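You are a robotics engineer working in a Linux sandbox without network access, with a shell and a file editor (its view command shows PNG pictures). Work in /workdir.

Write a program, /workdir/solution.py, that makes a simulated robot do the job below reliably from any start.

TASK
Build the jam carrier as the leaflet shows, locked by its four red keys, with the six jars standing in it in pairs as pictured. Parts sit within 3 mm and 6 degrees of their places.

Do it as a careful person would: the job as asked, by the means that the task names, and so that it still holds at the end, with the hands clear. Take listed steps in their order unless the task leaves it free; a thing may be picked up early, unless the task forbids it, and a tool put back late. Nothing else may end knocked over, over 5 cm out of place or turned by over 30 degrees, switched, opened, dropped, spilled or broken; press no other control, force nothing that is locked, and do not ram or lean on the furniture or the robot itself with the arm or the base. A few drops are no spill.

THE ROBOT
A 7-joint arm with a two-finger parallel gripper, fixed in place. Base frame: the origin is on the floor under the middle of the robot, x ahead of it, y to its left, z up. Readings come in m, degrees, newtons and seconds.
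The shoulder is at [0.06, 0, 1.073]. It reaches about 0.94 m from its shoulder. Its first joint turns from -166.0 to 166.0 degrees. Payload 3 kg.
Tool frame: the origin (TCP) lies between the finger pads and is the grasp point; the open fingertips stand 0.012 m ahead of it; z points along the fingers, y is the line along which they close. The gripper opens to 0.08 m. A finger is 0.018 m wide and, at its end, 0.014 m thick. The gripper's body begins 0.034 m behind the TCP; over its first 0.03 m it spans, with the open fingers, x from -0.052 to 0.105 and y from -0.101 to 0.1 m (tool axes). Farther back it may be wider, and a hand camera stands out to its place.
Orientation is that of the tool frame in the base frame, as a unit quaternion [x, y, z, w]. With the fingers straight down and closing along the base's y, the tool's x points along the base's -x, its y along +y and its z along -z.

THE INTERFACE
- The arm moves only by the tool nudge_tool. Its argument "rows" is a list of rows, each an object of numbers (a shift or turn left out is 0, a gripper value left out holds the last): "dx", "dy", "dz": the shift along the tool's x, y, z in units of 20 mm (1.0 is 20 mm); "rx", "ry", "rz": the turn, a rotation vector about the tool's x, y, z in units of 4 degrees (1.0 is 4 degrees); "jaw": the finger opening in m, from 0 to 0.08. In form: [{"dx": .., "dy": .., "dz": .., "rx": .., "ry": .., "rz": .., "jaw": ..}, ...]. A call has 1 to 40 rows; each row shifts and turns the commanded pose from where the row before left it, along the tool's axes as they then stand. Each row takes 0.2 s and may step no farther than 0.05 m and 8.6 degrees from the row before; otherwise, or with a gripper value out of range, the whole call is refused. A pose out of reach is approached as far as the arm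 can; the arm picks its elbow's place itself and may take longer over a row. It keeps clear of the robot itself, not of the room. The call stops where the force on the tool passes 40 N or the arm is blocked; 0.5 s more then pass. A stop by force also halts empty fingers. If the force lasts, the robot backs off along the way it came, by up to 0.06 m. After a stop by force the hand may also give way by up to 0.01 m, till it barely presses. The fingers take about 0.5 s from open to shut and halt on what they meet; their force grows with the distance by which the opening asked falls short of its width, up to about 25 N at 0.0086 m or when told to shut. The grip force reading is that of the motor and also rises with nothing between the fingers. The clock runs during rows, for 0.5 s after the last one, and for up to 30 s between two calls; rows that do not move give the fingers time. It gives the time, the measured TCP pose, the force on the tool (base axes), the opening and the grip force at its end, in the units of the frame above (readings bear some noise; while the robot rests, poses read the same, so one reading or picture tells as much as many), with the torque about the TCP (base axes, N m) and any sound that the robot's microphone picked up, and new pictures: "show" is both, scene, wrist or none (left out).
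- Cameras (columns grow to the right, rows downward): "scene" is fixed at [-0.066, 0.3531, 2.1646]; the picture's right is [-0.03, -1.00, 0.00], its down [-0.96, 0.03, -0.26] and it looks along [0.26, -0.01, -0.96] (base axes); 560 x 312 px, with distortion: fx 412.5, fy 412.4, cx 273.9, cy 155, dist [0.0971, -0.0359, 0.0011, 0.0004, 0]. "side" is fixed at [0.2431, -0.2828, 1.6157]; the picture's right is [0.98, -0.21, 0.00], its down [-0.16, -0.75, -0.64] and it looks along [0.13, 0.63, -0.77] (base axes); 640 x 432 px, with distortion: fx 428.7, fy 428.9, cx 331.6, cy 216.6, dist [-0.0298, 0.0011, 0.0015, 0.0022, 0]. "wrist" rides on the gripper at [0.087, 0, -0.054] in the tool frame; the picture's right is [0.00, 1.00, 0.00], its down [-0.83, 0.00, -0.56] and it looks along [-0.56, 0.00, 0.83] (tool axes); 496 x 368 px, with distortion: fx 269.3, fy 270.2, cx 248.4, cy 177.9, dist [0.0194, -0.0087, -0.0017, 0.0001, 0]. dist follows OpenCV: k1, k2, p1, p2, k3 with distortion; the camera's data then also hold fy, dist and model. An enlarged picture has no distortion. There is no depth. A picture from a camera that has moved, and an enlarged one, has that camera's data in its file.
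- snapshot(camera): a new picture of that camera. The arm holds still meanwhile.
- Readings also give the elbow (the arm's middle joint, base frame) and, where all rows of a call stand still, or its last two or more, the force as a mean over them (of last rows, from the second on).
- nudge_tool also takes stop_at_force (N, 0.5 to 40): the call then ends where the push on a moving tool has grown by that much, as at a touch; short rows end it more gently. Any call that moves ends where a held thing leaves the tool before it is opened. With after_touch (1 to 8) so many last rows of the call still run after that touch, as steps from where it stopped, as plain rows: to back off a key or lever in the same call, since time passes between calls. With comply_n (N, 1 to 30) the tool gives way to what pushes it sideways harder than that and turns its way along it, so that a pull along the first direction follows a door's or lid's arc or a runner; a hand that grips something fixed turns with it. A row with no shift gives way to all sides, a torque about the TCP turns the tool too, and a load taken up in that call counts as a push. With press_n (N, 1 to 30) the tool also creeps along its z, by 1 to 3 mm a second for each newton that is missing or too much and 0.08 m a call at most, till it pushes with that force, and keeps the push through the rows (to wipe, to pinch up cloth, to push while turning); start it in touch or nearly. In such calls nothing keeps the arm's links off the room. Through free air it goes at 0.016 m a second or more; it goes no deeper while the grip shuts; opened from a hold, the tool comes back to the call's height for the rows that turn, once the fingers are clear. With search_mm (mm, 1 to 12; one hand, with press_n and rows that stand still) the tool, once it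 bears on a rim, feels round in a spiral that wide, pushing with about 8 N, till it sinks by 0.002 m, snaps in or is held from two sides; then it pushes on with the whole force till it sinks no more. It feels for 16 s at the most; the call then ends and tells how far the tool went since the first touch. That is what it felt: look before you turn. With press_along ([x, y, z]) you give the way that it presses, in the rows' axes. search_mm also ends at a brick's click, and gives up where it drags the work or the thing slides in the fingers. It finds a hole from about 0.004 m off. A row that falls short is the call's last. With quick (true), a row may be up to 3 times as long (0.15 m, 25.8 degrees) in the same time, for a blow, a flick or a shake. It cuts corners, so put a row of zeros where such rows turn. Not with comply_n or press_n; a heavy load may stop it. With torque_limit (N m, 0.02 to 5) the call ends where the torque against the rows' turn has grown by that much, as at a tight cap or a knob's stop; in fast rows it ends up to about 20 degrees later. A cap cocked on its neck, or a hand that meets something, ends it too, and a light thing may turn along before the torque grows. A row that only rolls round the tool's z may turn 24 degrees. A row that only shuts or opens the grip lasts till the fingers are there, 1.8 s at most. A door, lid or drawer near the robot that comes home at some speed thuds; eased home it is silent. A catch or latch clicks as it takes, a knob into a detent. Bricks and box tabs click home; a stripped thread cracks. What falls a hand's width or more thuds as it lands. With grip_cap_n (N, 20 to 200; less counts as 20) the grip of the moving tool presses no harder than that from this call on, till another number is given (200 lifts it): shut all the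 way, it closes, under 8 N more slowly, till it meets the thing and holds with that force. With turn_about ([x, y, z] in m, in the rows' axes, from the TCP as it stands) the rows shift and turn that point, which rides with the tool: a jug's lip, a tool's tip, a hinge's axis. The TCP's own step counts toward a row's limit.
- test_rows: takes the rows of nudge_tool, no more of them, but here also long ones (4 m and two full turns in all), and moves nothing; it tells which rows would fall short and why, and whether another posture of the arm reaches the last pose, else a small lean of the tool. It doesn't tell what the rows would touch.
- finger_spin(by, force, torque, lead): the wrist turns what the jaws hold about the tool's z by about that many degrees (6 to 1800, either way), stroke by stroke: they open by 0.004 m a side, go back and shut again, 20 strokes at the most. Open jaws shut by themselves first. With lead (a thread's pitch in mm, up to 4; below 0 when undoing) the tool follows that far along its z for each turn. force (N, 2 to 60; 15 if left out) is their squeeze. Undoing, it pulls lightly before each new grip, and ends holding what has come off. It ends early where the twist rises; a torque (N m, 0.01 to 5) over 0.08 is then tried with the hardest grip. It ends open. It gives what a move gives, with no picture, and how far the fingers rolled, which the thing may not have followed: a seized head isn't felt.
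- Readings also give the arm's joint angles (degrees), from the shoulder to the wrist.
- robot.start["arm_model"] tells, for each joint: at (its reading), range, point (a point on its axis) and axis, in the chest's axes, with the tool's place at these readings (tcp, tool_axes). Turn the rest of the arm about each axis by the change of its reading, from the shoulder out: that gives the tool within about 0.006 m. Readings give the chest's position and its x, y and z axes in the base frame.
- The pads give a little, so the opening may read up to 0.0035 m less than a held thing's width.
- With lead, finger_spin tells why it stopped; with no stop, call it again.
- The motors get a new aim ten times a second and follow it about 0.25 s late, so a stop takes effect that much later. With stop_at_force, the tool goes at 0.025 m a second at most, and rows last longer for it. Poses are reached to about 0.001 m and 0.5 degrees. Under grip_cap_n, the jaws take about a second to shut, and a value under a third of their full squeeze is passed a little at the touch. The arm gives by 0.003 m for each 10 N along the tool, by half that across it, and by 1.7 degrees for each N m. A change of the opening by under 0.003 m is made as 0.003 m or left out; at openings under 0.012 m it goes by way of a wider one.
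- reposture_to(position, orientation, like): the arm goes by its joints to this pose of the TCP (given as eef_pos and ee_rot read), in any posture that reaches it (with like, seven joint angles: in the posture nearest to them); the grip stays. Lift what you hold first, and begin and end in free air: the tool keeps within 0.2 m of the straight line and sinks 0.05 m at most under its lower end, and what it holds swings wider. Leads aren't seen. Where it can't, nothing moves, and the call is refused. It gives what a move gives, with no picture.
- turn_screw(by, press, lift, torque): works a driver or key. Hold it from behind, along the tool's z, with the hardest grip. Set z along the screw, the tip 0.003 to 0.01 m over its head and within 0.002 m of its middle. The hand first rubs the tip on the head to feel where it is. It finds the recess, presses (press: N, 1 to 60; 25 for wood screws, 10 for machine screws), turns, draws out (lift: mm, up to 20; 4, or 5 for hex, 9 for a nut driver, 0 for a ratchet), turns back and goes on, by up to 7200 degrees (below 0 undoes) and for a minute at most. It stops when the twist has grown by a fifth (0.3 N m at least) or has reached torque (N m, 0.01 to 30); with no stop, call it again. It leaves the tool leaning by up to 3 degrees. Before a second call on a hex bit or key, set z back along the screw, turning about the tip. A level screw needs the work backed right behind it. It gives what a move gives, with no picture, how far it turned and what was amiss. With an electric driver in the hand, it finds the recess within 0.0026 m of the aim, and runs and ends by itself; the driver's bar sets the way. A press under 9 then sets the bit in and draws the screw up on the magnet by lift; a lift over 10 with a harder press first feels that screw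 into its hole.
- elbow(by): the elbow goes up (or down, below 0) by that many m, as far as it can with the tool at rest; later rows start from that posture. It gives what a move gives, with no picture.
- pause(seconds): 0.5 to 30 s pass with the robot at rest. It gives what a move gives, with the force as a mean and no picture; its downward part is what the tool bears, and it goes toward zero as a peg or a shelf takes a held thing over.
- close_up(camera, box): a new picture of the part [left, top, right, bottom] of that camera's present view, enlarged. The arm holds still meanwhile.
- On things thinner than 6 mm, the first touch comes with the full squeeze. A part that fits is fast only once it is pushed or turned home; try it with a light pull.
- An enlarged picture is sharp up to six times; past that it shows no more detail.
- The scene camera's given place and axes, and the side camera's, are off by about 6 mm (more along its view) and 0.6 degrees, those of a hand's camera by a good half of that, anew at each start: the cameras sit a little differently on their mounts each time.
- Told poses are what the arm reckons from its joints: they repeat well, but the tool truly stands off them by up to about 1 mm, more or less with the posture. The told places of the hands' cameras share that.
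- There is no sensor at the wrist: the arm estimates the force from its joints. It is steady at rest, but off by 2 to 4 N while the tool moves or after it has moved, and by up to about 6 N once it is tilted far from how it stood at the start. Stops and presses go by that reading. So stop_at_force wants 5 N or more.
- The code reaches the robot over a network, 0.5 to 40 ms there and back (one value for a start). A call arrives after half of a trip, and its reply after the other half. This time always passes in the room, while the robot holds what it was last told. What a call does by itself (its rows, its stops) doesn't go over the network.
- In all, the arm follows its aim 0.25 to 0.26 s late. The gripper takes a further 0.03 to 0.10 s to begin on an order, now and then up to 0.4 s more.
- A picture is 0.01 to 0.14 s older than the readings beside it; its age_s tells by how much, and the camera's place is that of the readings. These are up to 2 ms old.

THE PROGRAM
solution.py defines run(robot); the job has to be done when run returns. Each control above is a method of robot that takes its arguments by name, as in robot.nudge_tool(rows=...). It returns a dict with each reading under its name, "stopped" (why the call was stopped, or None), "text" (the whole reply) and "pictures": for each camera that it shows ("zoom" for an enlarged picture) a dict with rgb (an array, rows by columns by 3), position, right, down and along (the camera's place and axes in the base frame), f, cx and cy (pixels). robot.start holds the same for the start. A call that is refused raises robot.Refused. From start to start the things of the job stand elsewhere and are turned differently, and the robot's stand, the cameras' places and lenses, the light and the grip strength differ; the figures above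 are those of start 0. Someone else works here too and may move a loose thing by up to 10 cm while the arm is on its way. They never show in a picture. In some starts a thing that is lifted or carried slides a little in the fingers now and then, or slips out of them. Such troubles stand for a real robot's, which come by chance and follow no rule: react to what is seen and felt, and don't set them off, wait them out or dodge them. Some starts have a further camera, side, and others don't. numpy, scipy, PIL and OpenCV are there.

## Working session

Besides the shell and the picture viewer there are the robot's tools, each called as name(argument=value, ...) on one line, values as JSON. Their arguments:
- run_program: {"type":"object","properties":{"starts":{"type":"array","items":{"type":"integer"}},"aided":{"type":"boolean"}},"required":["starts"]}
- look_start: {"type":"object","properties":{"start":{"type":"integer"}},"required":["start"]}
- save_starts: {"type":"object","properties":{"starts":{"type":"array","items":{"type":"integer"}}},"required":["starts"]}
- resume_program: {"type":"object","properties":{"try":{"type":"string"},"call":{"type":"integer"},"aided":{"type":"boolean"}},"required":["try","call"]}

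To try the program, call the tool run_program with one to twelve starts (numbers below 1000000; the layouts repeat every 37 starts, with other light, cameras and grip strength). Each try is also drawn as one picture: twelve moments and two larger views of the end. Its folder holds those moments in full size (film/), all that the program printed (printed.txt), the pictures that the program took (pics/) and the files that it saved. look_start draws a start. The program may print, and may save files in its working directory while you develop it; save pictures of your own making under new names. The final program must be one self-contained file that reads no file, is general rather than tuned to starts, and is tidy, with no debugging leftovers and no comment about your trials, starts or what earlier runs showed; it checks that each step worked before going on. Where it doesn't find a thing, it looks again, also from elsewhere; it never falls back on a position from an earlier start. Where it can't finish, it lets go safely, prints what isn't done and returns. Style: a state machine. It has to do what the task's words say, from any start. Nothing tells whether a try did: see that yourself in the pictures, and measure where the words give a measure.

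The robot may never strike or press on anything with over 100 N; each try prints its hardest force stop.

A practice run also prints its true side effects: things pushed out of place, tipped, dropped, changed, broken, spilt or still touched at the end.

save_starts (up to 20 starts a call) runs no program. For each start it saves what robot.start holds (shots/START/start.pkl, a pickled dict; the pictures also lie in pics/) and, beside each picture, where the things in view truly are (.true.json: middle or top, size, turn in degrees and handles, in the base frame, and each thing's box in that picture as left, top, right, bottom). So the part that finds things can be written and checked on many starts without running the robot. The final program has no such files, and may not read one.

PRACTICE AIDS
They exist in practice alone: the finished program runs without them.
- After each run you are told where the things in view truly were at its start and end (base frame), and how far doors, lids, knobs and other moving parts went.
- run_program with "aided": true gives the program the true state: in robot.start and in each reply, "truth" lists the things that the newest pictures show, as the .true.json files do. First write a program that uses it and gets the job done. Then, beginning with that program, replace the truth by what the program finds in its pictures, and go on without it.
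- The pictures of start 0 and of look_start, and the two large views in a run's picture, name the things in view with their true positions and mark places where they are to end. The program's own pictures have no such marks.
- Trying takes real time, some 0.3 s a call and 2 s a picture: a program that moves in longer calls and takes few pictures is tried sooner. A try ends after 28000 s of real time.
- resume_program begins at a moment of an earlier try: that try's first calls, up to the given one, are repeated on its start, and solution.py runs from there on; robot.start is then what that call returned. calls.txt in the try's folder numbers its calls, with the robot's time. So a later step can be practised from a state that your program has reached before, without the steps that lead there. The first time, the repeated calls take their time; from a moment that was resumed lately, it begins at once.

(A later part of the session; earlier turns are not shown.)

```bash
cd /workdir && cat src/d_world.py
```

```text
# ---------------------------------------------------------------- the things

UPRIGHT = np.eye(4)
BOTH_WAYS = (UPRIGHT, spin(Z, 180))


def grasp(x, z, lean=0.0, back=0.0):
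    """The tool's pose on a part, closing along the part's y. A positive lean lifts the camera."""
    return shift(x, 0, z) @ DOWN @ spin(Y, lean) @ shift(0, 0, -back)


def tip_depth(lean):
    """How far the fingertips reach below the TCP."""
    return 9 * np.sin(np.radians(abs(lean))) + 12 * np.cos(np.radians(lean))


def resting(shape, turn):
    """The pose of a shape that lies on the table, turned so."""
    return shifted(turn, -apply(turn, shape.corners)[:, 2].min() * Z)


# A way for the hand to a part: the number of the part's pose, and how much of the way runs along the fingers, not upright.
Access = collections.namedtuple('Access', 'number back', defaults=(0, 0))
# A grasp with its cost, the width of what it grips and how much wider the fingers open. The planner adds `pick` and `drop`.
Hold = collections.namedtuple('Hold', 'cost pose width room pick drop', defaults=(14, Access(), Access()))
Slot = collections.namedtuple('Slot', 'rack y width lean', defaults=[0])


class Kind:
    """A sort of thing: how it looks, the grasps that build it in and the hand's span round it.

    `rests` are the ways it can be put down, the handiest first; `regrips` are further grasps to turn it from one to another.
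    `double` is a turn after which it looks nearly the same.
    """

    def __init__(self, name, shape, colour, count=1, grasps=(), regrips=(), rests=(), period=180, sight=None, span=(0, 0),
                 double=None):
        self.name, self.shape, self.colour, self.count, self.sight = name, shape, colour, count, sight or shape
        self.grasps, self.regrips, self.period, self.double = list(grasps), list(regrips), period, double
        self.rests = [UPRIGHT] + [resting(shape, turn) for turn in rests]
        self.reach = np.array([(x, y, 0) for x in (-1, 0, 1) for y in (-1, 0, 1)]) * np.r_[span, 0]
        self.turns = [spin(Z, a) for a in range(0, 360, max(period, 10))]


ON_EDGE, ON_FACE, ON_HEAD = spin(Y, 90), spin(X, 90), spin(X, 180)
KEY_GRASPS = [Hold(cost, grasp(x, z, lean), 16) for cost, x, z, lean in (
    (0, -5, 35, 0), (0.3, -6, 35, -20), (0.5, -8, 38, -41), (0.5, -10, 38, -38), (1, -10.5, 38, -42), (1, 0, 41, 0),
    (1, 3, 35, 25), (1.5, 8, 37, 45), (1, -10, 33, -60), (1, -8, 30, -75), (1.5, -7, 30, -90), (2, 10, 33, 60), (2, 7, 30, 90))]
KEY_REGRIPS = [Hold(hold.cost + 1, spin(Z, 90) @ hold.pose, 16) for hold in KEY_GRASPS + [
    Hold(cost, grasp(x, z, lean), 16) for cost, x, z, lean in ((2, -9.5, 8, -118), (3, 9.5, 7, 143), (2, 0, 8, 180))]] + [
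    Hold(4 + back / 4, spin(Z, turn) @ grasp(0, 29, lean, back), 16, 10)
    for turn in (0, 90) for lean in range(-160, 181, 20) for back in (5.5, 9, 12)] + [
    Hold(6 + abs(lean) / 30, shift(0, 0, 19) @ spin(Z, turn) @ inv(ON_FACE) @ way @ grasp(0, tip_depth(lean) - 6, lean), 38)
    for turn in (0, 90) for way in BOTH_WAYS for lean in (0, 25, -25, 45, -45)]
JAR_GRASPS = [Hold(abs(lean) / 15, grasp(0, 72, lean, abs(lean) / 20), 45) for lean in (0, 8, 15, -15, 22, 30, -30, 45, -45)]
JAR_REGRIPS = [Hold(2 + abs(abs(lean) - 50) / 20, grasp(0, z, lean, 5), 52)
               for z, lean in ((47, 45), (47, -45), (45, 60), (45, -60), (45, 75), (25, 135), (25, -135))] + [
    Hold(7, grasp(0, z, lean, 7), 52, 10) for z in (22, 42) for lean in (70, 90, 110, -70, -90, -110)] + [
    Hold(10, shift(0, 0, 37) @ inv(ON_EDGE) @ spin(Z, turn) @ grasp(0, 4), 74, 6) for turn in (90, -90)]
END_GRASPS = [Hold(abs(lean) / 8, grasp(0, 152, lean), 10) for lean in (0, 10, -10, 20, -20, 30, -30, 45, -45, 60, -60)]
END_REGRIPS = [Hold(y, shift(0, y, 151.75) @ inv(ON_FACE) @ turn @ DOWN, 14.5, 3.2) for y in (8.5, 11) for turn in BOTH_WAYS]
BAR_GRASPS = [Hold(abs(lean + 18) / 10, grasp(-20, 15, lean, abs(lean) / 10), 20) for lean in (-18, -10, 0, 15, 30)]
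ROLLED = shift(0, 0, 8) @ inv(ON_FACE) @ shift(0, 0, -8)
BAR_REGRIPS = [Hold(3 + abs(lean) / 10, ROLLED @ grasp(x, 16, lean, abs(lean) / 10), 16) for x in (0, 30) for lean in (0, 20, -20, 40)]


def plate(name, shape, colour, count, grasps):
    """A kind of thin plate. One that lies flat is taken by its edges, stood on end in the rack and then taken by its faces."""
    length, half, height = shape.high
    flip = shift(0, 0, height) @ ON_HEAD
    faces = [Hold(3 + 2 * abs(share) + abs(lean - 45) / 30, grasp(share * length, height - 5, lean), 2 * half)
             for share in (0, 0.3, -0.3, 0.7, -0.7) for lean in (60, 45, 30, 0, -20)]
    edges = [Hold(4 + abs(share - 0.15) + abs(lean) / 30 + up / 5, side @ shift(0, 0, height / 2) @ inv(ON_FACE)
                  @ grasp(share * length, up - half + tip_depth(lean), lean), height, 10)
             for side in (UPRIGHT, flip @ spin(Z, 180)) for share in (0.15, -0.15, 0.6, -0.6)
             for lean in (0, 20, -20, 40, -40) for up in (-3, 1, 2)]
    return Kind(name, shape, colour, count, [Hold(cost, hold, 2 * half) for cost, hold in grasps],
                faces + [hold._replace(pose=flip @ hold.pose) for hold in faces] + edges, [ON_EDGE, ON_FACE], double=flip)


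CARRIER_FLOOR = Kind('floor', FLOOR, 'wood', 1, [Hold(0, grasp(x, 20) @ turn, 48) for x in (-111, 111) for turn in BOTH_WAYS])
CARRIER_END = Kind('end', END, 'wood', 2, END_GRASPS, END_REGRIPS, [ON_FACE])
CARRIER_SIDE = plate('side', SIDE, 'green', 2, [(abs(x + 33) / 20 + abs(lean) / 8, grasp(x, 38, lean))
                                                for x in (-33, -10, 15) for lean in (0, 15, -15)])
LONG_DIVIDER = plate('long divider', LONG, 'wood', 1, [(abs(x - 22) / 4, grasp(x, 35)) for x in (20, 22, 24)])
SHORT_DIVIDER = plate('short divider', SHORT, 'wood', 2, [(0, grasp(x, 39, lean)) for x in (35, 38, 41) for lean in (38, 42, 46, 50)])
HANDLE_BAR = Kind('bar', BAR, 'wood', 1, BAR_GRASPS, BAR_REGRIPS, [ON_FACE], span=(55, 105), double=ROLLED)
HANDLE_BAR.turns += [turn @ resting(BAR, ON_HEAD) for turn in BOTH_WAYS]
RED_KEY = Kind('key', KEY, 'red', 4, KEY_GRASPS, KEY_REGRIPS, [ON_EDGE, ON_FACE, ON_HEAD], span=(50, 50), double=spin(Z, 90))
JARS = [Kind(name + ' jar', JAR, colour, 2, JAR_GRASPS, JAR_REGRIPS, [ON_EDGE, ON_HEAD], period=1, sight=LID,
             double=shift(*2 * LID.middle) @ ON_HEAD) for name, colour in (('damson', 'purple'), ('quince', 'yellow'), ('tomato', 'red'))]
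RACK_OF_ENDS = Kind('rack of the ends', END_RACK, 'brown')
RACK_OF_SIDES = Kind('rack of the sides', SIDE_RACK, 'brown')
KEY_BLOCK = Kind('key block', BLOCK, 'wood')
STANDING_LEAFLET = Kind('leaflet', LEAFLET, 'paper', period=360)
KINDS = [CARRIER_FLOOR, RACK_OF_SIDES, RACK_OF_ENDS, *JARS, KEY_BLOCK, HANDLE_BAR, STANDING_LEAFLET, RED_KEY]
RACKED = {RACK_OF_ENDS: [(CARRIER_END, 0, -25), (CARRIER_END, 0, 25)],
          RACK_OF_SIDES: [(CARRIER_SIDE, 0, 20), (CARRIER_SIDE, 0, 60), (LONG_DIVIDER, 0, -20),
                          (SHORT_DIVIDER, -71, -60), (SHORT_DIVIDER, 71, -60)]}
PLATES = (CARRIER_SIDE, LONG_DIVIDER, SHORT_DIVIDER)
SLOTS = [Slot(RACK_OF_ENDS, -25, 11), Slot(RACK_OF_ENDS, 25, 11), Slot(RACK_OF_SIDES, 60, 9), Slot(RACK_OF_SIDES, 20, 9),
         Slot(RACK_OF_SIDES, -20, 5), Slot(RACK_OF_SIDES, -60, 5)]


class Thing:
    """`seat` is the pose in the carrier, once the thing is built in; `stood` is the pose from which it was last taken."""

    def __init__(self, kind, T):
        self.kind, self.shape, self.pose, self.stood, self.seat = kind, kind.shape, T, T, None

    @property
    def middle(self):
        return apply(self.pose, self.shape.middle)

    @property
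    def corners(self):
        return apply(self.pose, self.shape.corners)

    @property
    def stance(self):
        """The number of the rest that the thing is in; one more than there are if it is tilted."""
        likeness = [max(self.pose[2, :3] @ (rest @ turn)[2, :3] for turn in self.kind.turns) for rest in self.kind.rests]
        return int(np.argmax(likeness + [0.98]))

    @property
    def sight(self):
        """The part of the shape by which the thing is best seen."""
        return self.kind.sight if self.pose[2, 2] > 0.9 else self.shape

    @property
    def level_frame(self):
        """A frame at the thing's middle with z up and x along the thing."""
        along = self.pose[:3, 0] if abs(self.pose[2, 0]) < 0.7 else self.pose[:3, 2]
        return shift(*self.middle) @ spin(Z, heading(along))


class World:
    """What is known of the things on the table."""

    def __init__(self, table):
        self.table, self.things = table, []
        self.floor = self.outline = None

    def of(self, kind):
        return [t for t in self.things if t.kind is kind]

    def built(self):
        return [t for t in self.things if t.seat is not None]

    def bodies(self, *but):
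        return [(t.shape, t.pose) for t in self.things if t not in but]

    def known(self, *but):
        return [(t.shape, t.pose, t.kind.colour) for t in self.things if t not in but]

    def obstacles(self, *but):
        return Obstacles(self.bodies(*but), self.table)

    def add(self, kind, T):
        thing = Thing(kind, T)
        self.things.append(thing)
        self.things += [Thing(part, T @ shift(x, y, 8)) for part, x, y in RACKED.get(kind, ())]
        if kind is CARRIER_FLOOR:
            self.floor, thing.seat = thing, UPRIGHT
        return thing

    @property
    def bar(self):
        return self.of(HANDLE_BAR)[0]

    def note(self, thing, T):
        """Takes note of a thing's pose. The bar counts as built in wherever it hangs in an end."""
        if thing is self.floor:
            self.place_carrier(T)
        thing.pose = T
        if thing.kind is HANDLE_BAR:
            thing.seat = inv(self.floor.pose) @ T if self.ends_passed() else None

    def ends_passed(self):
        """The number of ends that the bar passes through."""
        holes = apply(inv(self.bar.pose) @ self.floor.pose, [(-95, 0, 136), (95, 0, 136)])
        return (np.abs(holes - BAR.middle) < (121, 7, 7)).all(1).sum()

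    def place_carrier(self, T):
        for thing in self.built():
            thing.pose = T @ thing.seat

    def inside(self, points, beyond=0.0):
        """How far each point is within the outline of the things as first found, widened on the sides away from the robot."""
        normals, offsets = self.outline[:, :2], self.outline[:, 2]
        return -(points[..., :2] @ normals.T + offsets - beyond * (offsets < 0)).max(-1)


def calibrate(pictures, floor):
    """The hand camera's true mount and the floor's pose: roughly from the floor's edges, then with the finger pads' too."""
    still = copy.copy(pictures[0])
    still.rgb, still.maps, still.tool, still.in_front = np.median([p.rgb for p in pictures], 0), {}, UPRIGHT, []
    slack, best = np.array([4, 4, 7, 0.4, 0.4, 0.4, 20, 20, 20, 0.01, 0.01, 10]), np.zeros(12)

    def placed(picture, x):
        picture.camera = picture.tool @ CAMERA @ motion(x[:6])
        return UPRIGHT if picture is still else floor @ motion(x[6:])

    def misses(x):
        return np.concatenate([x / slack] + [weight * (edges.predicted(placed(edges.picture, x)) - found)
                                             for edges, found, weight in sightings])

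    for used, loose in ((pictures, 5), (pictures + [still], 2)):
        sightings = []
        for picture in used:
            shape, spacing, weight = (PADS, 2.0, 3) if picture is still else (FLOOR, 4.0, 1)
            fit = Fit(shape, placed(picture, best), [picture], (loose, loose, 5, 0.3, 0.3, loose / 5))
            if fit.support > 0.4 and fit.seen > 20:
                edges = Edges(picture, shape, fit.pose, spacing=spacing).read()
                found, merit = edges.match(np.zeros(edges.count), 0.5)
                sightings.append((edges, found, np.sqrt(merit * weight)))
        for _ in range(4):
            miss, J = slopes(lambda d: misses(best + d), 12)
            best = best - np.linalg.lstsq(J, miss, rcond=None)[0]
    if len(sightings) < 5 or sightings[-1][0].picture is not still or misses(best).std() > 0.7:
        raise Trouble('the pictures of the floor do not agree')
    return CAMERA @ motion(best[:6]), floor @ motion(best[6:])


def table_grey(pictures):
    """The colour cast of the camera, from the grey table that fills most of its view."""
    chroma = np.vstack([p.chroma()[::4, ::4].reshape(-1, 2) + p.grey for p in pictures])
    grey = np.zeros(2)
    for reach in (0.2, 0.1, 0.06):
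        grey = np.median(chroma[np.linalg.norm(chroma - grey, axis=1) < reach], 0)
    return tuple(grey)


def recognise(kind, pictures, known, middle, radius, fallen=False, hints=()):
    """The likeliest pose of a thing of that kind on a patch of the table, or None; `hints` are poses worth a try."""
    def search(shape, colour, where=middle, reach=radius, least=0.45):
        rests = kind.rests if fallen or kind is RED_KEY else kind.rests[:1]
        patch, fits = Search(pictures, colour, known, where, reach), []
        for most, tumbled in [(2, False), (4, False), (8, False)] + [(4, True)] * fallen:
            if not any(fit.merit > 0.77 for fit in fits):
                guesses = [T for rest in rests for T in patch.guesses(shape, rest, 360 if rests[1:] else kind.period, most, tumbled)]
                guesses += [T @ kind.double for T in guesses if fallen and kind in JARS]
                fits += [fit for fit in (patch.fit(shape, T, tumbled) for T in guesses) if fit.support > least / 2]
        fits += [patch.fit(shape, T, True) for T in hints]
        best = max(fits, key=lambda fit: fit.merit, default=None)
        return best.pose if best and best.merit > least else None

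    if kind is RACK_OF_ENDS:
        return search(RACKED_ENDS, 'wood')
    if kind is RACK_OF_SIDES:
        plate = search(RACK_PLATE, 'brown', least=0.1)
        sides = None if plate is None else search(RACKED_SIDES, 'green', plate[:3, 3], 120, 0.3)
        return None if sides is None else min(sides, sides @ shift(0, 80) @ spin(Z, 180), key=lambda T: apart(T, plate)[0])
    return search(kind.shape, kind.colour, least=0.3 if kind in JARS else 0.45)
```

```bash
cd /workdir && cat src/e_plan.py
```

```text
# ---------------------------------------------------------------- planning

HOVER = 100.0
TABLE_MARGIN = 90.0
MOVABLE = {RED_KEY: 2.0, HANDLE_BAR: 4.0, **{jar: 2.0 for jar in JARS}}
# The room that building needs, in the carrier's frame: half length, half width and the height that may stand there.
ROOM = ((160, 90, 0), (255, 25, 0), (195, 115, 48), (130, 175, 85))
LATE_ROOM = ((140, 90, 0), (130, 175, 85))
FLOOR_ROOM = ((131, 28, 0), (94, 72, 0))
CARRIER_ROOM = ((125, 84, 0),)
BAR_SHOVES = dict(push_bar=Hold(0, grasp(71, 17), 20), centre_bar=Hold(0, grasp(0, 17), 20))
KEY_TOOL, DIVIDER_TOOL = grasp(-116.5, 46, -41), spin(Z, 90) @ grasp(35, 71, 48)


class Step:
    """A part to be built in. Each goal is a seat in the carrier and the pose at which the part is lowered.

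    It is brought to `hover` above that pose, held off it in one of the ways `askew`; `within` is how near its seat it must be seen.
    """

    def __init__(self, kind, method, seats, away=0.0, proud=0.0, turns=None, room=LATE_ROOM, hover=HOVER, askew=(UPRIGHT,),
                 within=3.0):
        self.kind, self.method, self.room, self.within = kind, method, room, within
        self.hovers = [shift(0, 0, hover) @ T for T in askew]
        self.goals = [(end @ seat @ turn, end @ shift(-away, 0, proud) @ seat @ turn)
                      for end, seat in seats for turn in turns or kind.turns]


THREAD_BAR, PUSH_BAR, CENTRE_BAR = [
    Step(HANDLE_BAR, method, [(end, shift(x, 0, 128)) for end in BOTH_WAYS], away, turns=[UPRIGHT], hover=30)
    for method, x, away in (('thread_bar', -95, 148), ('push_bar', 0, 0), ('centre_bar', 0, 0))]


def leaflet_steps():
    """The steps in the leaflet's order, but for those of the bar, which come before the last two keys."""
    def pair(kind, method, seat, **options):
        return [Step(kind, method, [(end, seat)], **options) for end in BOTH_WAYS]

    return (pair(CARRIER_END, 'slide_on', shift(-95) @ spin(Z, 90), away=47, room=ROOM, hover=45)
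            + pair(RED_KEY, 'drop_key', shift(-108.5, 0, 4), proud=4, turns=[UPRIGHT], room=ROOM, hover=60,
                   askew=[shift(-8)], within=6)
            + pair(CARRIER_SIDE, 'hang_side', shift(0, 64, 24))
            + [Step(LONG_DIVIDER, 'set_divider', [(UPRIGHT, shift(0, 0, 18))], askew=[spin(Z, 24), spin(Z, -24)])]
            + pair(SHORT_DIVIDER, 'cross_divider', shift(30.4, 0, 24) @ spin(Z, 90), proud=8)
            + [Step(JARS[k], 'stand_jar', [(UPRIGHT, shift(61 * (k - 1), y, 24))], within=5) for k in (1, 0, 2) for y in (-32, 32)]
            + pair(RED_KEY, 'pin_bar', shift(-108.5, 0, 124), proud=3, turns=[UPRIGHT], hover=52, askew=[shift(-5)], within=6))


class Move:
    """A thing, the hold on it and where it is lowered: in the carrier for a step, else on the table or into a slot."""

    def __init__(self, thing, hold, entry, method, step=None, seat=None, slot=None):
        self.thing, self.hold, self.width = thing, hold, hold.width
        self.entry, self.method, self.step, self.seat, self.slot = entry, method, step, seat, slot


def intrusion(points, T, room):
    """How deep each point reaches into the room of a carrier standing at T."""
    x, y, z = np.moveaxis(np.abs(apply(inv(T), points)), -1, 0)
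    return np.max([np.where(z >= height, np.minimum(length - x, width - y), -99) for length, width, height in room], 0)


def leant(slot, share=1.0):
    """The turn that takes a plate from standing straight in a slot to leaning in it."""
    axis = slot.rack.pose @ shift(0, slot.y, (8 + slot.rack.shape.high[2]) / 2)
    return axis @ spin(X, share * slot.lean) @ inv(axis)


class Planner:
    def __init__(self, world, kinematics):
        self.world, self.kinematics = world, kinematics
        self.lean_strains = {}
        self.site, self.room, self.lane, self.stuck, self.balked = None, ROOM, [], [], []

    def costs(self, tools, gaps, obstacles, rises=(0, 15, 40, 70, HOVER), least=0.8, back=0):
        """For each pose of the tool, what it costs to come down to it, the last `back` along the fingers; infinite where it can't."""
        q, spare = self.kinematics.solve(tools)
        spare = np.minimum(spare, self.kinematics.leading_to([shifted(T @ shift(0, 0, -back), rises[-1] * Z) for T in tools], q)[1])
        forearms, gaps = self.kinematics.forearm(q), np.broadcast_to(gaps, len(tools))
        costs = np.full(len(tools), np.inf)
        for k in np.flatnonzero(spare > 2):
            room = obstacles.arm_clearance(forearms[k])
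            for behind, rise in [(behind, 0) for behind in range(0, back, 15)] + [(back, rise) for rise in rises]:
                if room > least:
                    room = min(room, obstacles.clearance(shifted(tools[k] @ shift(0, 0, -behind), rise * Z), gaps[k]))
            if room > least:
                costs[k] = max(8 - room, 0) ** 2 / 8 + max(14 - spare[k], 0) ** 2 / 40 + max(abs(q[k, 4]) - 70, 0) / 40
        return costs

    def narrow(self, holds, poses, obstacles, choice, room=np.inf, backs=(0, 30)):
        """The holds that work on a part at one of the poses, the cheapest first, each with its access noted as `choice`."""
        found = []
        for back in backs:
            if holds:
                gaps = [hold.width + min(room, hold.room) for hold in holds for _ in poses]
                costs = self.costs([T @ hold.pose for hold in holds for T in poses], gaps, obstacles, back=back).reshape(len(holds), -1)
                found += [hold._replace(cost=hold.cost + cost.min() + back / 15, **{choice: Access(cost.argmin(), back)})
                          for hold, cost in zip(holds, costs) if cost.min() < np.inf]
                holds = [hold for hold, cost in zip(holds, costs) if cost.min() == np.inf]
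        return sorted(found, key=lambda hold: hold.cost)

    def picks(self, holds, kind, T, obstacles):
        """The holds that can take a part at a pose; those like one in which the fingers have just failed come last."""
        def failures(hold):
            tool = T @ kind.turns[hold.pick.number] @ hold.pose
            return sum(apart(tool, other)[0] < 15 and np.abs(np.diag(inv(tool) @ other)).min() > 0.95 for other in self.balked)

        found = self.narrow(holds, [T @ turn for turn in kind.turns], obstacles, 'pick')
        return sorted(found, key=lambda hold: failures(hold) // 2)

    def next_move(self, step, may_drag):
        """What to do next toward a step: clear the site, drag the floor there, regrip the part or build it in."""
        world = self.world
        self.site, hold = self.best_site() if may_drag else (world.floor.pose, None)
        path = [] if hold is None else self.drag_path(self.site)
        self.lane = [apply(T, FLOOR.cloud[::5]) for T in path]
        for thing in self.movable():
            points = apply(thing.pose, thing.shape.cloud)
            in_lane = any(intrusion(points, T, FLOOR_ROOM).max() > 0 for T in path[1:])
            hemmed = may_drag and intrusion(apply(thing.pose, thing.kind.reach), self.site, CARRIER_ROOM).max() > 0
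            in_way = in_lane or intrusion(points, self.site, step.room[:1]).max() > 8
            if in_way or hemmed or intrusion(points, self.site, step.room).max() > (0 if may_drag else 8):
                for room in (step.room, step.room[:1]) if in_way else (step.room,):
                    self.room = room
                    move = self.aside(thing) or self.make_room(thing)
                    if move:
                        return move
                if in_way and may_drag and thing not in self.stuck:
                    self.stuck.append(thing)
                    return self.next_move(step, may_drag)
                self.room = FLOOR_ROOM
                move = self.aside(thing) if in_lane else in_way and self.rake(thing)
                if move or in_lane:
                    return move
        self.room = step.room
        if hold is not None:
            return Move(world.floor, hold, self.site, 'drag')
        if step.method in BAR_SHOVES:
            return self.shove(step)
        loose = [t for t in world.of(step.kind) if t.seat is None]
        strays = [t for t in loose if t.stance or intrusion(t.middle, world.floor.pose, CARRIER_ROOM) > -10]
        return (self.build(step, strays) if 0 < len(strays) < len(loose) else None) or self.build(step, loose)

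    def movable(self):
        return [t for t in self.world.things if t.kind in MOVABLE and t.seat is None]

    def shove(self, step):
        """A move that takes the bar as it hangs in the carrier, to slide it along."""
        bar, hold, options = self.world.bar, BAR_SHOVES[step.method], []
        for seat, entry in step.goals:
            turn = np.argmin([apart(bar.seat @ turn, seat)[1] for turn in bar.kind.turns])
            if step is CENTRE_BAR or (inv(seat) @ bar.seat)[0, 3] < 0:
                cost = self.costs([bar.pose @ bar.kind.turns[turn] @ hold.pose], hold.width + hold.room, self.world.obstacles())
                options.append((cost[0], Move(bar, hold._replace(pick=Access(turn)), entry, step.method, step, seat)))
        return min(options, key=lambda option: option[0])[1]

    def build(self, step, loose):
        """A move that builds one of these things in, or else brings one nearer to that."""
        world, kind = self.world, step.kind
        entries = [world.floor.pose @ entry for _, entry in step.goals]
        arrivals = self.narrow(kind.grasps, entries, world.obstacles(*loose), 'drop', room=4, backs=(0,))
        options = [(hold.cost + np.linalg.norm(thing.middle - self.kinematics.shoulder) / 100, thing, hold)
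                   for thing in loose for hold in self.picks(arrivals, kind, thing.pose, world.obstacles())[:1]]
        if options:
            _, thing, hold = min(options, key=lambda option: option[0])
            seat, entry = step.goals[hold.drop.number]
            return Move(thing, hold, entry, step.method, step, seat)
        loose.sort(key=lambda t: t.stance)
        attempts = [functools.partial(self.aside, onward=arrivals), functools.partial(self.make_room, onward=arrivals)]
        attempts.insert(0 if len(self.balked) > 1 else 2, self.rake)
        for attempt, thing in itertools.product(attempts, loose if arrivals else ()):
            move = attempt(thing)
            if move:
                return move
        return None

    def grid(self, pitch):
        """Places on the table within easy reach."""
        span = np.arange(-760, 761, pitch)
        places = np.array([(x, y, 0) for x in span for y in span if 330 < np.hypot(x, y) < 750], float)
        places += np.r_[self.kinematics.shoulder[:2], self.world.table]
        return places[self.world.inside(places, TABLE_MARGIN) > 0]

    def spots(self, thing, rest, avoid):
        """Poses on free parts of the table, outside the room of the site, the roomiest first."""
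        world = self.world
        others = np.vstack([apply(T, shape.cloud[::3]) for shape, T in world.bodies(thing)] + self.lane + list(avoid))
        tree = cKDTree(others[:, :2])
        places = self.grid(25)
        places = places[(tree.query(places[:, :2])[0] > 25) & (np.linalg.norm((places - thing.middle)[:, :2], axis=1) > 30)]
        centred = shift(*-apply(rest, thing.shape.middle)[:2]) @ rest
        outline = apply(centred, thing.shape.cloud[::9])
        needed, ranked = self.room if thing.kind in MOVABLE else FLOOR_ROOM, []
        for yaw in range(0, 1 if thing.kind in JARS and rest is UPRIGHT else 360, 30):
            points = apply(spin(Z, yaw), outline) + places[:, None]
            room = tree.query(points[..., :2])[0].min(1)
            reach = apply(spin(Z, yaw) @ centred, thing.kind.reach) + places[:, None]
            depth = np.maximum(intrusion(points, self.site, needed).max(1), intrusion(reach, self.site, CARRIER_ROOM).max(1))
            free = (room > 14) & (depth < -8) & (world.inside(points, TABLE_MARGIN).min(1) > -10)
            cost = 0.05 * np.linalg.norm(places - thing.middle, axis=1) - np.minimum(room, 90)
            ranked += [(cost[k], shift(*places[k]) @ spin(Z, yaw) @ centred) for k in np.flatnonzero(free)]
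        return [(T, None) for _, T in sorted(ranked, key=lambda spot: spot[0])][:300]

    def slots(self, thing, rest):
        """Free poses in the racks, each with its slot: a snug one for an upright plate, a wide one for a plate leaning on end."""
        world, thickness = self.world, 2 * thing.shape.high[1]
        centred = shift(*-apply(rest, thing.shape.middle)[:2]) @ rest
        length = apply(centred, thing.shape.corners)[:, 0].max()
        tree = cKDTree(world.obstacles(thing, *world.of(RACK_OF_SIDES), *world.of(RACK_OF_ENDS)).points)
        options = []
        for slot in SLOTS:
            (half, _, top), play = slot.rack.shape.high, slot.width - thickness
            for sense in ([0] * int(play == 1)) if rest is UPRIGHT else [1, -1] * int(slot.width > 8):
                leaning = slot._replace(rack=world.of(slot.rack)[0], lean=sense * np.degrees(np.arctan(play / (top - 8))))
                for share, turn in itertools.product((0, 0.5, -0.5, 0.9, -0.9), BOTH_WAYS):
                    T = leant(leaning) @ leaning.rack.pose @ shift(share * (half - length), slot.y, 8) @ turn @ centred
                    far = np.linalg.norm((T[:3, 3] - self.kinematics.shoulder)[:2])
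                    if tree.query(apply(T, thing.shape.cloud[::3]))[0].min() > 10:
                        options.append((abs(share) - min(play, 3) + max(far - 700, 0) / 60, T, leaning))
        return [(T, slot) for _, T, slot in sorted(options, key=lambda option: option[0])]

    def aside(self, thing, onward=None, avoid=(), ignoring=()):
        """A move that takes a thing from where it is and parks it."""
        picks = self.picks(thing.kind.grasps + thing.kind.regrips, thing.kind, thing.pose, self.world.obstacles(*ignoring))
        return self.park(thing, picks, onward, avoid, ignoring)

    def park(self, thing, holds, onward=None, avoid=(), ignoring=()):
        """A move that puts a thing down in the handiest rest that one of the holds allows.

        With `onward`, it goes where one of those holds can take it or, if it is not yet upright, where it can be turned further.
        """
        def suiting(rests, choice):
            return [hold for hold in choice if any(bare.clearance(rest @ turn @ hold.pose, hold.width + 10) > 0.9
                                                   for rest in rests for turn in BOTH_WAYS)]

        def leeway(hold):
            return slotted or beside.clearance(spot @ kind.turns[hold.pick.number] @ hold.pose, hold.width + hold.room) > 4

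        kind, others = thing.kind, self.world.bodies(thing, *ignoring)
        bare, beside = Obstacles([], -8 * (kind in PLATES)), Obstacles(others, self.world.table - 4)
        for number, rest in enumerate(kind.rests[:thing.stance + 1]):
            slotted, fitting = kind in PLATES and number < 2, suiting([rest], holds)
            following = suiting(kind.rests[:number], suiting([rest], kind.regrips))[:12] if number else (onward or [])[:8]
< truncated lines 246-287 >
...dle)) * (1, 1, 0) + world.table * Z)
        others, fallback = world.obstacles(thing), None

        def passes(hold, way):
            tools = [shifted(thing.pose @ hold.pose, share * way - 4 * Z) for share in np.linspace(0, 1, 8)]
            low = shifted(tools[-1], (world.table + 19 - tools[-1][2, 3]) * Z)
            return min(others.clearance(T, 0) for T in tools) > 1 and self.costs([low], 0, others) < np.inf

        for gain, way in self.outlets(thing, others) if holds else ():
            for hold in itertools.islice((hold for hold in holds if passes(hold, way)), 1):
                move = Move(thing, hold, shifted(flat, way), 'rake')
                obstacles = Obstacles(world.bodies(thing) + [(shape, move.entry)], world.table)
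                if self.picks(kind.grasps + kind.regrips, kind, move.entry, obstacles):
                    return move
                if fallback is None and gain > 5:
                    fallback = move
        return fallback

    def outlets(self, thing, others):
        """Straight ways along which a thing can slide, each with its gain in room within easy reach, the best first."""
        def room(way):
            beyond = max(np.linalg.norm((thing.middle + way - self.kinematics.shoulder)[:2]) + thing.shape.radius - 760, 0)
            return min(tall.query((thing.middle + way)[:2])[0], 140) + min(every.query(points + way)[0].min(), 25) - beyond

        def rubbing(way):
            return (every.query(points + way, distance_upper_bound=2.5)[0] < np.inf).sum()

        points, every = apply(thing.pose, thing.shape.cloud[::2]) + 3.5 * Z, cKDTree(others.points)
        tall = cKDTree(others.points[others.points[:, 2] > self.world.table + 35, :2])
        most, ways = 1.3 * rubbing(0 * Z) + 2, []
        for direction in map(level, range(0, 360, 20)):
            for far in range(5, 200, 5):
                if rubbing(far * direction) > most or self.world.inside(points + far * direction, TABLE_MARGIN).min() < -20:
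                    break
                if far % 25 == 0:
                    ways.append((room(far * direction) - room(0 * Z) - 0.15 * far, far * direction))
        return sorted(ways, key=lambda option: -option[0])[:50]

    def best_site(self):
        """Where to build: the floor's pose there, and the grasp that drags it there if it has to move."""
        world, floor = self.world, self.world.floor
        things = [t for t in world.things if t is not floor and t.kind is not CARRIER_END]
        clouds = [np.vstack([apply(t.pose, t.shape.rim[::14, :3]), t.corners]) for t in things]
        points, first = np.vstack(clouds), np.cumsum([0] + [len(c) for c in clouds[:-1]])
        reaches = np.vstack([apply(t.pose, t.kind.reach) for t in things])
        prices = np.array([MOVABLE.get(t.kind, 1000.0) + 100 * (t in self.stuck) for t in things])
        feet = np.array([(x, y, 0) for x in (-150, 150) for y in (-80, 80)])

        def price(depths):
            return np.where(depths > 0, prices, 0.3 * np.clip(1 + depths / 15, 0, 1)).sum()

        def depths_in(T):
            return np.maximum(np.maximum.reduceat(intrusion(points, T, ROOM), first),
                              intrusion(reaches, T, CARRIER_ROOM).reshape(len(things), -1).max(1))

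        sites = [floor.pose] + [shift(*place) @ spin(Z, heading(floor.pose[:3, 0]) + turn)
                                for place in self.grid(20) if np.linalg.norm(place - floor.pose[:3, 3]) < 280
                                for turn in range(-130, 131, 10)]
        sites = [T for T in sites if T is floor.pose or world.inside(apply(T, feet)).min() > -15]
        costs = np.array([price(depths_in(T)) + (0 if T is floor.pose else 1.5 + np.dot(apart(T, floor.pose), (0.005, 0.012)))
                          for T in sites])
        fixed = world.obstacles(floor, *[t for t in world.things if t.kind in MOVABLE or t.kind is CARRIER_END])
        best = (np.inf, floor.pose, None)
        for k in np.argsort(costs):
            T = sites[k]
            if costs[k] >= min(best[0], 500):
                break
            cost = costs[k] + self.lean_strain(T)
            cost += self.strain(T, fixed) if cost < best[0] else 0
            if cost >= best[0]:
                continue
            if T is floor.pose:
                best = (cost, T, None)
                continue
            path = self.drag_path(T)
            swept = np.max([intrusion(points, step, FLOOR_ROOM) for step in path[1:]], 0)
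            depths = np.maximum(depths_in(T), np.maximum.reduceat(swept, first))
            cost += price(depths) - price(depths_in(T))
            obstacles = world.obstacles(floor, *[t for t, depth in zip(things, depths) if depth > 0])
            for hold in CARRIER_FLOOR.grasps if cost < best[0] else ():
                tools = [step @ hold.pose for step in path]
                if np.ptp(self.kinematics.solve(tools)[0][:, 6]) < 180:
                    strain = self.costs(tools, hold.width + hold.room, obstacles, rises=(0, 40, HOVER), least=4).max()
                    best = min(best, (cost + strain / 4, T, hold), key=lambda site: site[0])
        return best[1:]

    def drag_path(self, site):
        """The floor's poses from where it lies to a site."""
        start = self.world.floor.pose
        way, turn = site[:3, 3] - start[:3, 3], wrap(heading(site[:3, 0]) - heading(start[:3, 0]))
        return [shifted(start, share * way) @ spin(Z, share * turn) for share in np.linspace(0, 1, 9)]

    def lean_strain(self, site):
        """What it costs the arm to lean in to the keys and dividers, also if the carrier shifts; it goes by reach and turn."""
        outward = (site[:3, 3] - self.kinematics.shoulder) * (1, 1, 0)
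        reach, turn = 15 * round(np.linalg.norm(outward) / 15), 5 * round(wrap(heading(site[:3, 0]) - heading(outward), 180) / 5)
        if (reach, turn) not in self.lean_strains:
            T = shift(self.kinematics.shoulder[0] + reach, self.kinematics.shoulder[1], self.world.table) @ spin(Z, turn)
            tools = [T @ end @ tool for tool in (KEY_TOOL, DIVIDER_TOOL) for end in BOTH_WAYS]
            costs = self.costs(tools, 20, Obstacles([], self.world.table - 10), (0, HOVER))
            flips = 0.02 * np.abs(self.kinematics.solve(tools)[0][:, 2])
            shifts = [shifted(T, far * X) @ spin(Z, a) @ end @ KEY_TOOL for far in (12, -12) for a in (6, -6) for end in BOTH_WAYS]
            brittle = (self.kinematics.solve(shifts)[1] < 3).sum()
            self.lean_strains[reach, turn] = (costs + flips)[:2].sum() + (costs + flips)[2:].min() + 1.5 * brittle
        return self.lean_strains[reach, turn]

    def strain(self, site, obstacles):
        """What the poses cost that leave the arm the least choice."""
        keys = [site @ end @ KEY_TOOL for end in BOTH_WAYS]
        sides = [site @ end @ shift(0, 64, 24) @ turn @ grasp(-33, 38) for end in BOTH_WAYS for turn in BOTH_WAYS]
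        ends = [site @ end @ shift(-142, 0, 0) @ spin(Z, a) @ grasp(0, 152) for end in BOTH_WAYS for a in (90, -90)]
        bars = [site @ end @ shift(x, 0, 128) @ grasp(-20, 15) for end in BOTH_WAYS for x in (-245, 90)]
        costs = self.costs(keys + sides + ends + bars, 20, obstacles)
        for k in (10, 12):
            if obstacles.clearance(bars[k - 10], 20, (BAR, inv(grasp(-20, 15)))) < 15:
                costs[k] = np.inf
        return 0.2 * costs[:2].sum() + costs[2:10].reshape(4, 2).min(1).sum() + costs[10:].reshape(2, 2).max(1).min()

    def view(self, target, distance, azimuths, elevations, thing=None):
        """The first of these views on a place that the arm can take, unless a later one shows much more of the thing."""
        tools = [shift(*target) @ spin(Z, azimuth) @ DOWN @ spin(Y, elevation - 55.8) @ shift(*-apply(CAMERA, distance * Z))
                 for azimuth in azimuths for elevation in elevations]
        costs = self.costs(tools, 80, self.world.obstacles(), rises=(0,), least=15)
        tools = [tool for tool, cost in zip(tools, costs) if cost < 1 and self.near_enough(apply(tool, (0, 0, -120)))]
        if thing is None or not tools:
            return tools[0] if tools else None
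        points = apply(thing.pose, thing.shape.skin[::3])
        hidden = np.array([hidden_by(self.world.bodies(thing), points, (tool @ CAMERA)[:3, 3]).mean() for tool in tools])
        return tools[np.argmax(hidden < hidden.min() + 0.15)]

    def near_enough(self, point):
        """Whether a point is near enough to the robot or to the things for no wall to be feared there."""
        return self.world.outline is None or np.linalg.norm((point - self.kinematics.shoulder)[:2]) < 520 \
            or self.world.inside(point, 170) > 0

    def route(self, start, joints, goal, onward, gap, obstacles, load=None):
        """Joint angles that lead from straight above or beside the start to straight above or beside the goal, or None.

        The way is clear of everything and as low as may be, and ends in a posture that suits the pose `onward`.
        """
        def room(T):
            return obstacles.clearance(T, gap, load)

        def leads(end, gate):
            sideways = np.linalg.norm((gate - end)[:2, 3]) > 10
            least = np.clip(room(end) - 1, 3.5 if sideways else None, 15)
            shares = np.linspace(1, 0, int(apart(end, gate)[0] / 10) + 1, endpoint=False)
            return all(room(between(end, gate, share)) > least for share in shares)

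        def options():
            if load:
                relief = Relief(obstacles, gap, load)
                gates = [next((gate for gate in self.gates(end, other, q, relief) if leads(end, gate[0])), None)
                         for end, other, q in zip(ends, ends[::-1], postures)]
                for swerve in (200, 0) if all(gates) else ():
                    yield self.bent(gates[0][1], gates[1][1], relief, load, swerve)
            for rise in (None, 0, 40, 80, 120, 170, 230, 300):
                gates = [self.lifted(end, q, end[2, 3] if rise is None else max(start[2, 3], goal[2, 3]) + rise)
                         for end, q in zip(ends, postures)]
                if leads(start, gates[0][0]) and leads(goal, gates[1][0]):
                    yield self.sweep([q for _, q in gates])

        ends, postures = (start, goal), (joints, self.kinematics.leading_to([goal], self.kinematics.solve([onward])[0])[0][0])
        for sweep in options() if obstacles.clearance(goal, gap) > 0 else ():
            across, arms = self.kinematics.forward(sweep)[0], self.kinematics.forearm(sweep)
            if all(room(T) > 18 and obstacles.arm_clearance(arm) > 5 for T, arm in zip(across[1:], arms[1:])):
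                return sweep
        return None

    def gates(self, end, other, joints, relief):
        """Poses in free air near one end of a way, each with its joint angles, the lowest and nearest first."""
        offsets = np.array([0 * Z] + [far * level(a) for far in (25, 50, 90, 140) for a in range(0, 360, 30)])
        offsets[:, 2] = (relief.lowest(end, offsets) - end[2, 3]).clip(0)
        costs = offsets[:, 2] + 0.3 * np.linalg.norm(offsets, axis=1) + 0.2 * np.linalg.norm(offsets + (end - other)[:3, 3], axis=1)
        tools = [shifted(end, offset) for offset in offsets[costs.argsort()]
                 if not offset[:2].any() or self.world.inside(end[:3, 3] + offset) > 0]
        q, spare = self.kinematics.settle([end] + tools, [joints] * (len(tools) + 1))
        return [(T, posture) for T, posture, left in zip(tools, q[1:], spare[1:])
                if left > min(spare[0], 6) - 2 and abs(posture[4] - joints[4]) < 40]

    def bent(self, first, last, relief, load, swerve):
        """A sweep bent so that the load goes low and round what is tall, for it to come to no harm if it slips."""
        kinematics, (shape, within) = self.kinematics, load
        sweep = np.linspace(first, last, max(len(self.sweep([first, last])), 12))
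        tools = kinematics.forward(sweep)[0]
        offsets = np.array(list(itertools.product(*[range(-swerve, swerve + 1, 25)] * 2, [0])), float)
        home, moves = len(offsets) // 2, offsets - offsets[:, None]
        allowed = np.abs(moves).max(2) < 51
        costs, choices = np.where(np.arange(len(offsets)) == home, 0, np.inf), []
        for before, T in zip(tools, tools[1:]):
            corners, places = apply(T @ within, shape.corners), T[:3, 3] + offsets
            fall = relief.lowest(T, offsets) - T[2, 3] + corners[:, 2].min() - self.world.table
            risk = 1 + fall / 25 + np.clip(60 - self.world.inside(corners.mean(0) + offsets), 0, None) / 40
            reach = np.linalg.norm((places - 200 * T[:3, 2] - kinematics.shoulder)[:, :2], axis=1)
            safe = (self.world.inside(places) > 0) & (reach > 350) & (reach < 740)
            risk[~safe & offsets.any(1)] = np.inf
            length = np.linalg.norm(moves + (T - before)[:3, 3], axis=2) + np.linalg.norm(moves, axis=2) / 4 + 3
            totals = np.where(allowed, costs[:, None] + length * risk, np.inf)
            costs = totals.min(0)
            choices.append(totals.argmin(0))
        path = [home]
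        for choice in choices[::-1]:
            path.append(choice[path[-1]])
        bends = gaussian_filter1d(offsets[path[::-1]], 0.8, axis=0)
        bends[[0, -1]] = 0
        tools[:, :3, 3] += bends
        least = np.array([tools[0, 2, 3], *map(relief.lowest, tools[1:-1]), tools[-1, 2, 3]])
        way = np.cumsum([0] + [np.hypot(*(b - a)[:2, 3]) + 2 * apart(a, b)[1] for a, b in zip(tools, tools[1:])])
        tools[1:-1, 2, 3] = (least - 1.2 * np.abs(way - way[:, None])).max(1)[1:-1]
        q, spare = kinematics.settle(tools, sweep)
        smooth = spare.min() > min(spare[0], spare[-1], 4) - 2 and np.abs(np.diff(q, axis=0)).max() < 25
        return self.sweep(q) if smooth else sweep

    def lifted(self, T, joints, height):
        """The pose raised to a height and drawn in as far as the arm's reach asks, with its joint angles."""
        inward = unit((self.kinematics.shoulder - T[:3, 3]) * (1, 1, 0))
        tools = [shifted(T, (height - T[2, 3]) * Z + drawn * inward) for drawn in range(0, 300, 20)]
        q, spare = self.kinematics.settle(tools, [joints] * len(tools))
        best = np.argmax(spare > min(spare.max(), 0) - 4)
        return tools[best], q[best]

    def sweep(self, postures):
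        """Even steps of the joints through some postures, each step a small one for the tool."""
        def at(shares):
            return np.stack([np.interp(shares, np.linspace(0, 1, len(postures)), angles) for angles in np.transpose(postures)], 1)

        shares = np.linspace(0, 1, 120)
        dense = self.kinematics.forward(at(shares))[0]
        way = np.cumsum([0] + [np.max(np.divide(apart(a, b), (19, 3.7))) + 1e-6 for a, b in zip(dense, dense[1:])])
        return at(np.interp(np.linspace(0, way[-1], int(way[-1]) + 2), way, shares))
```

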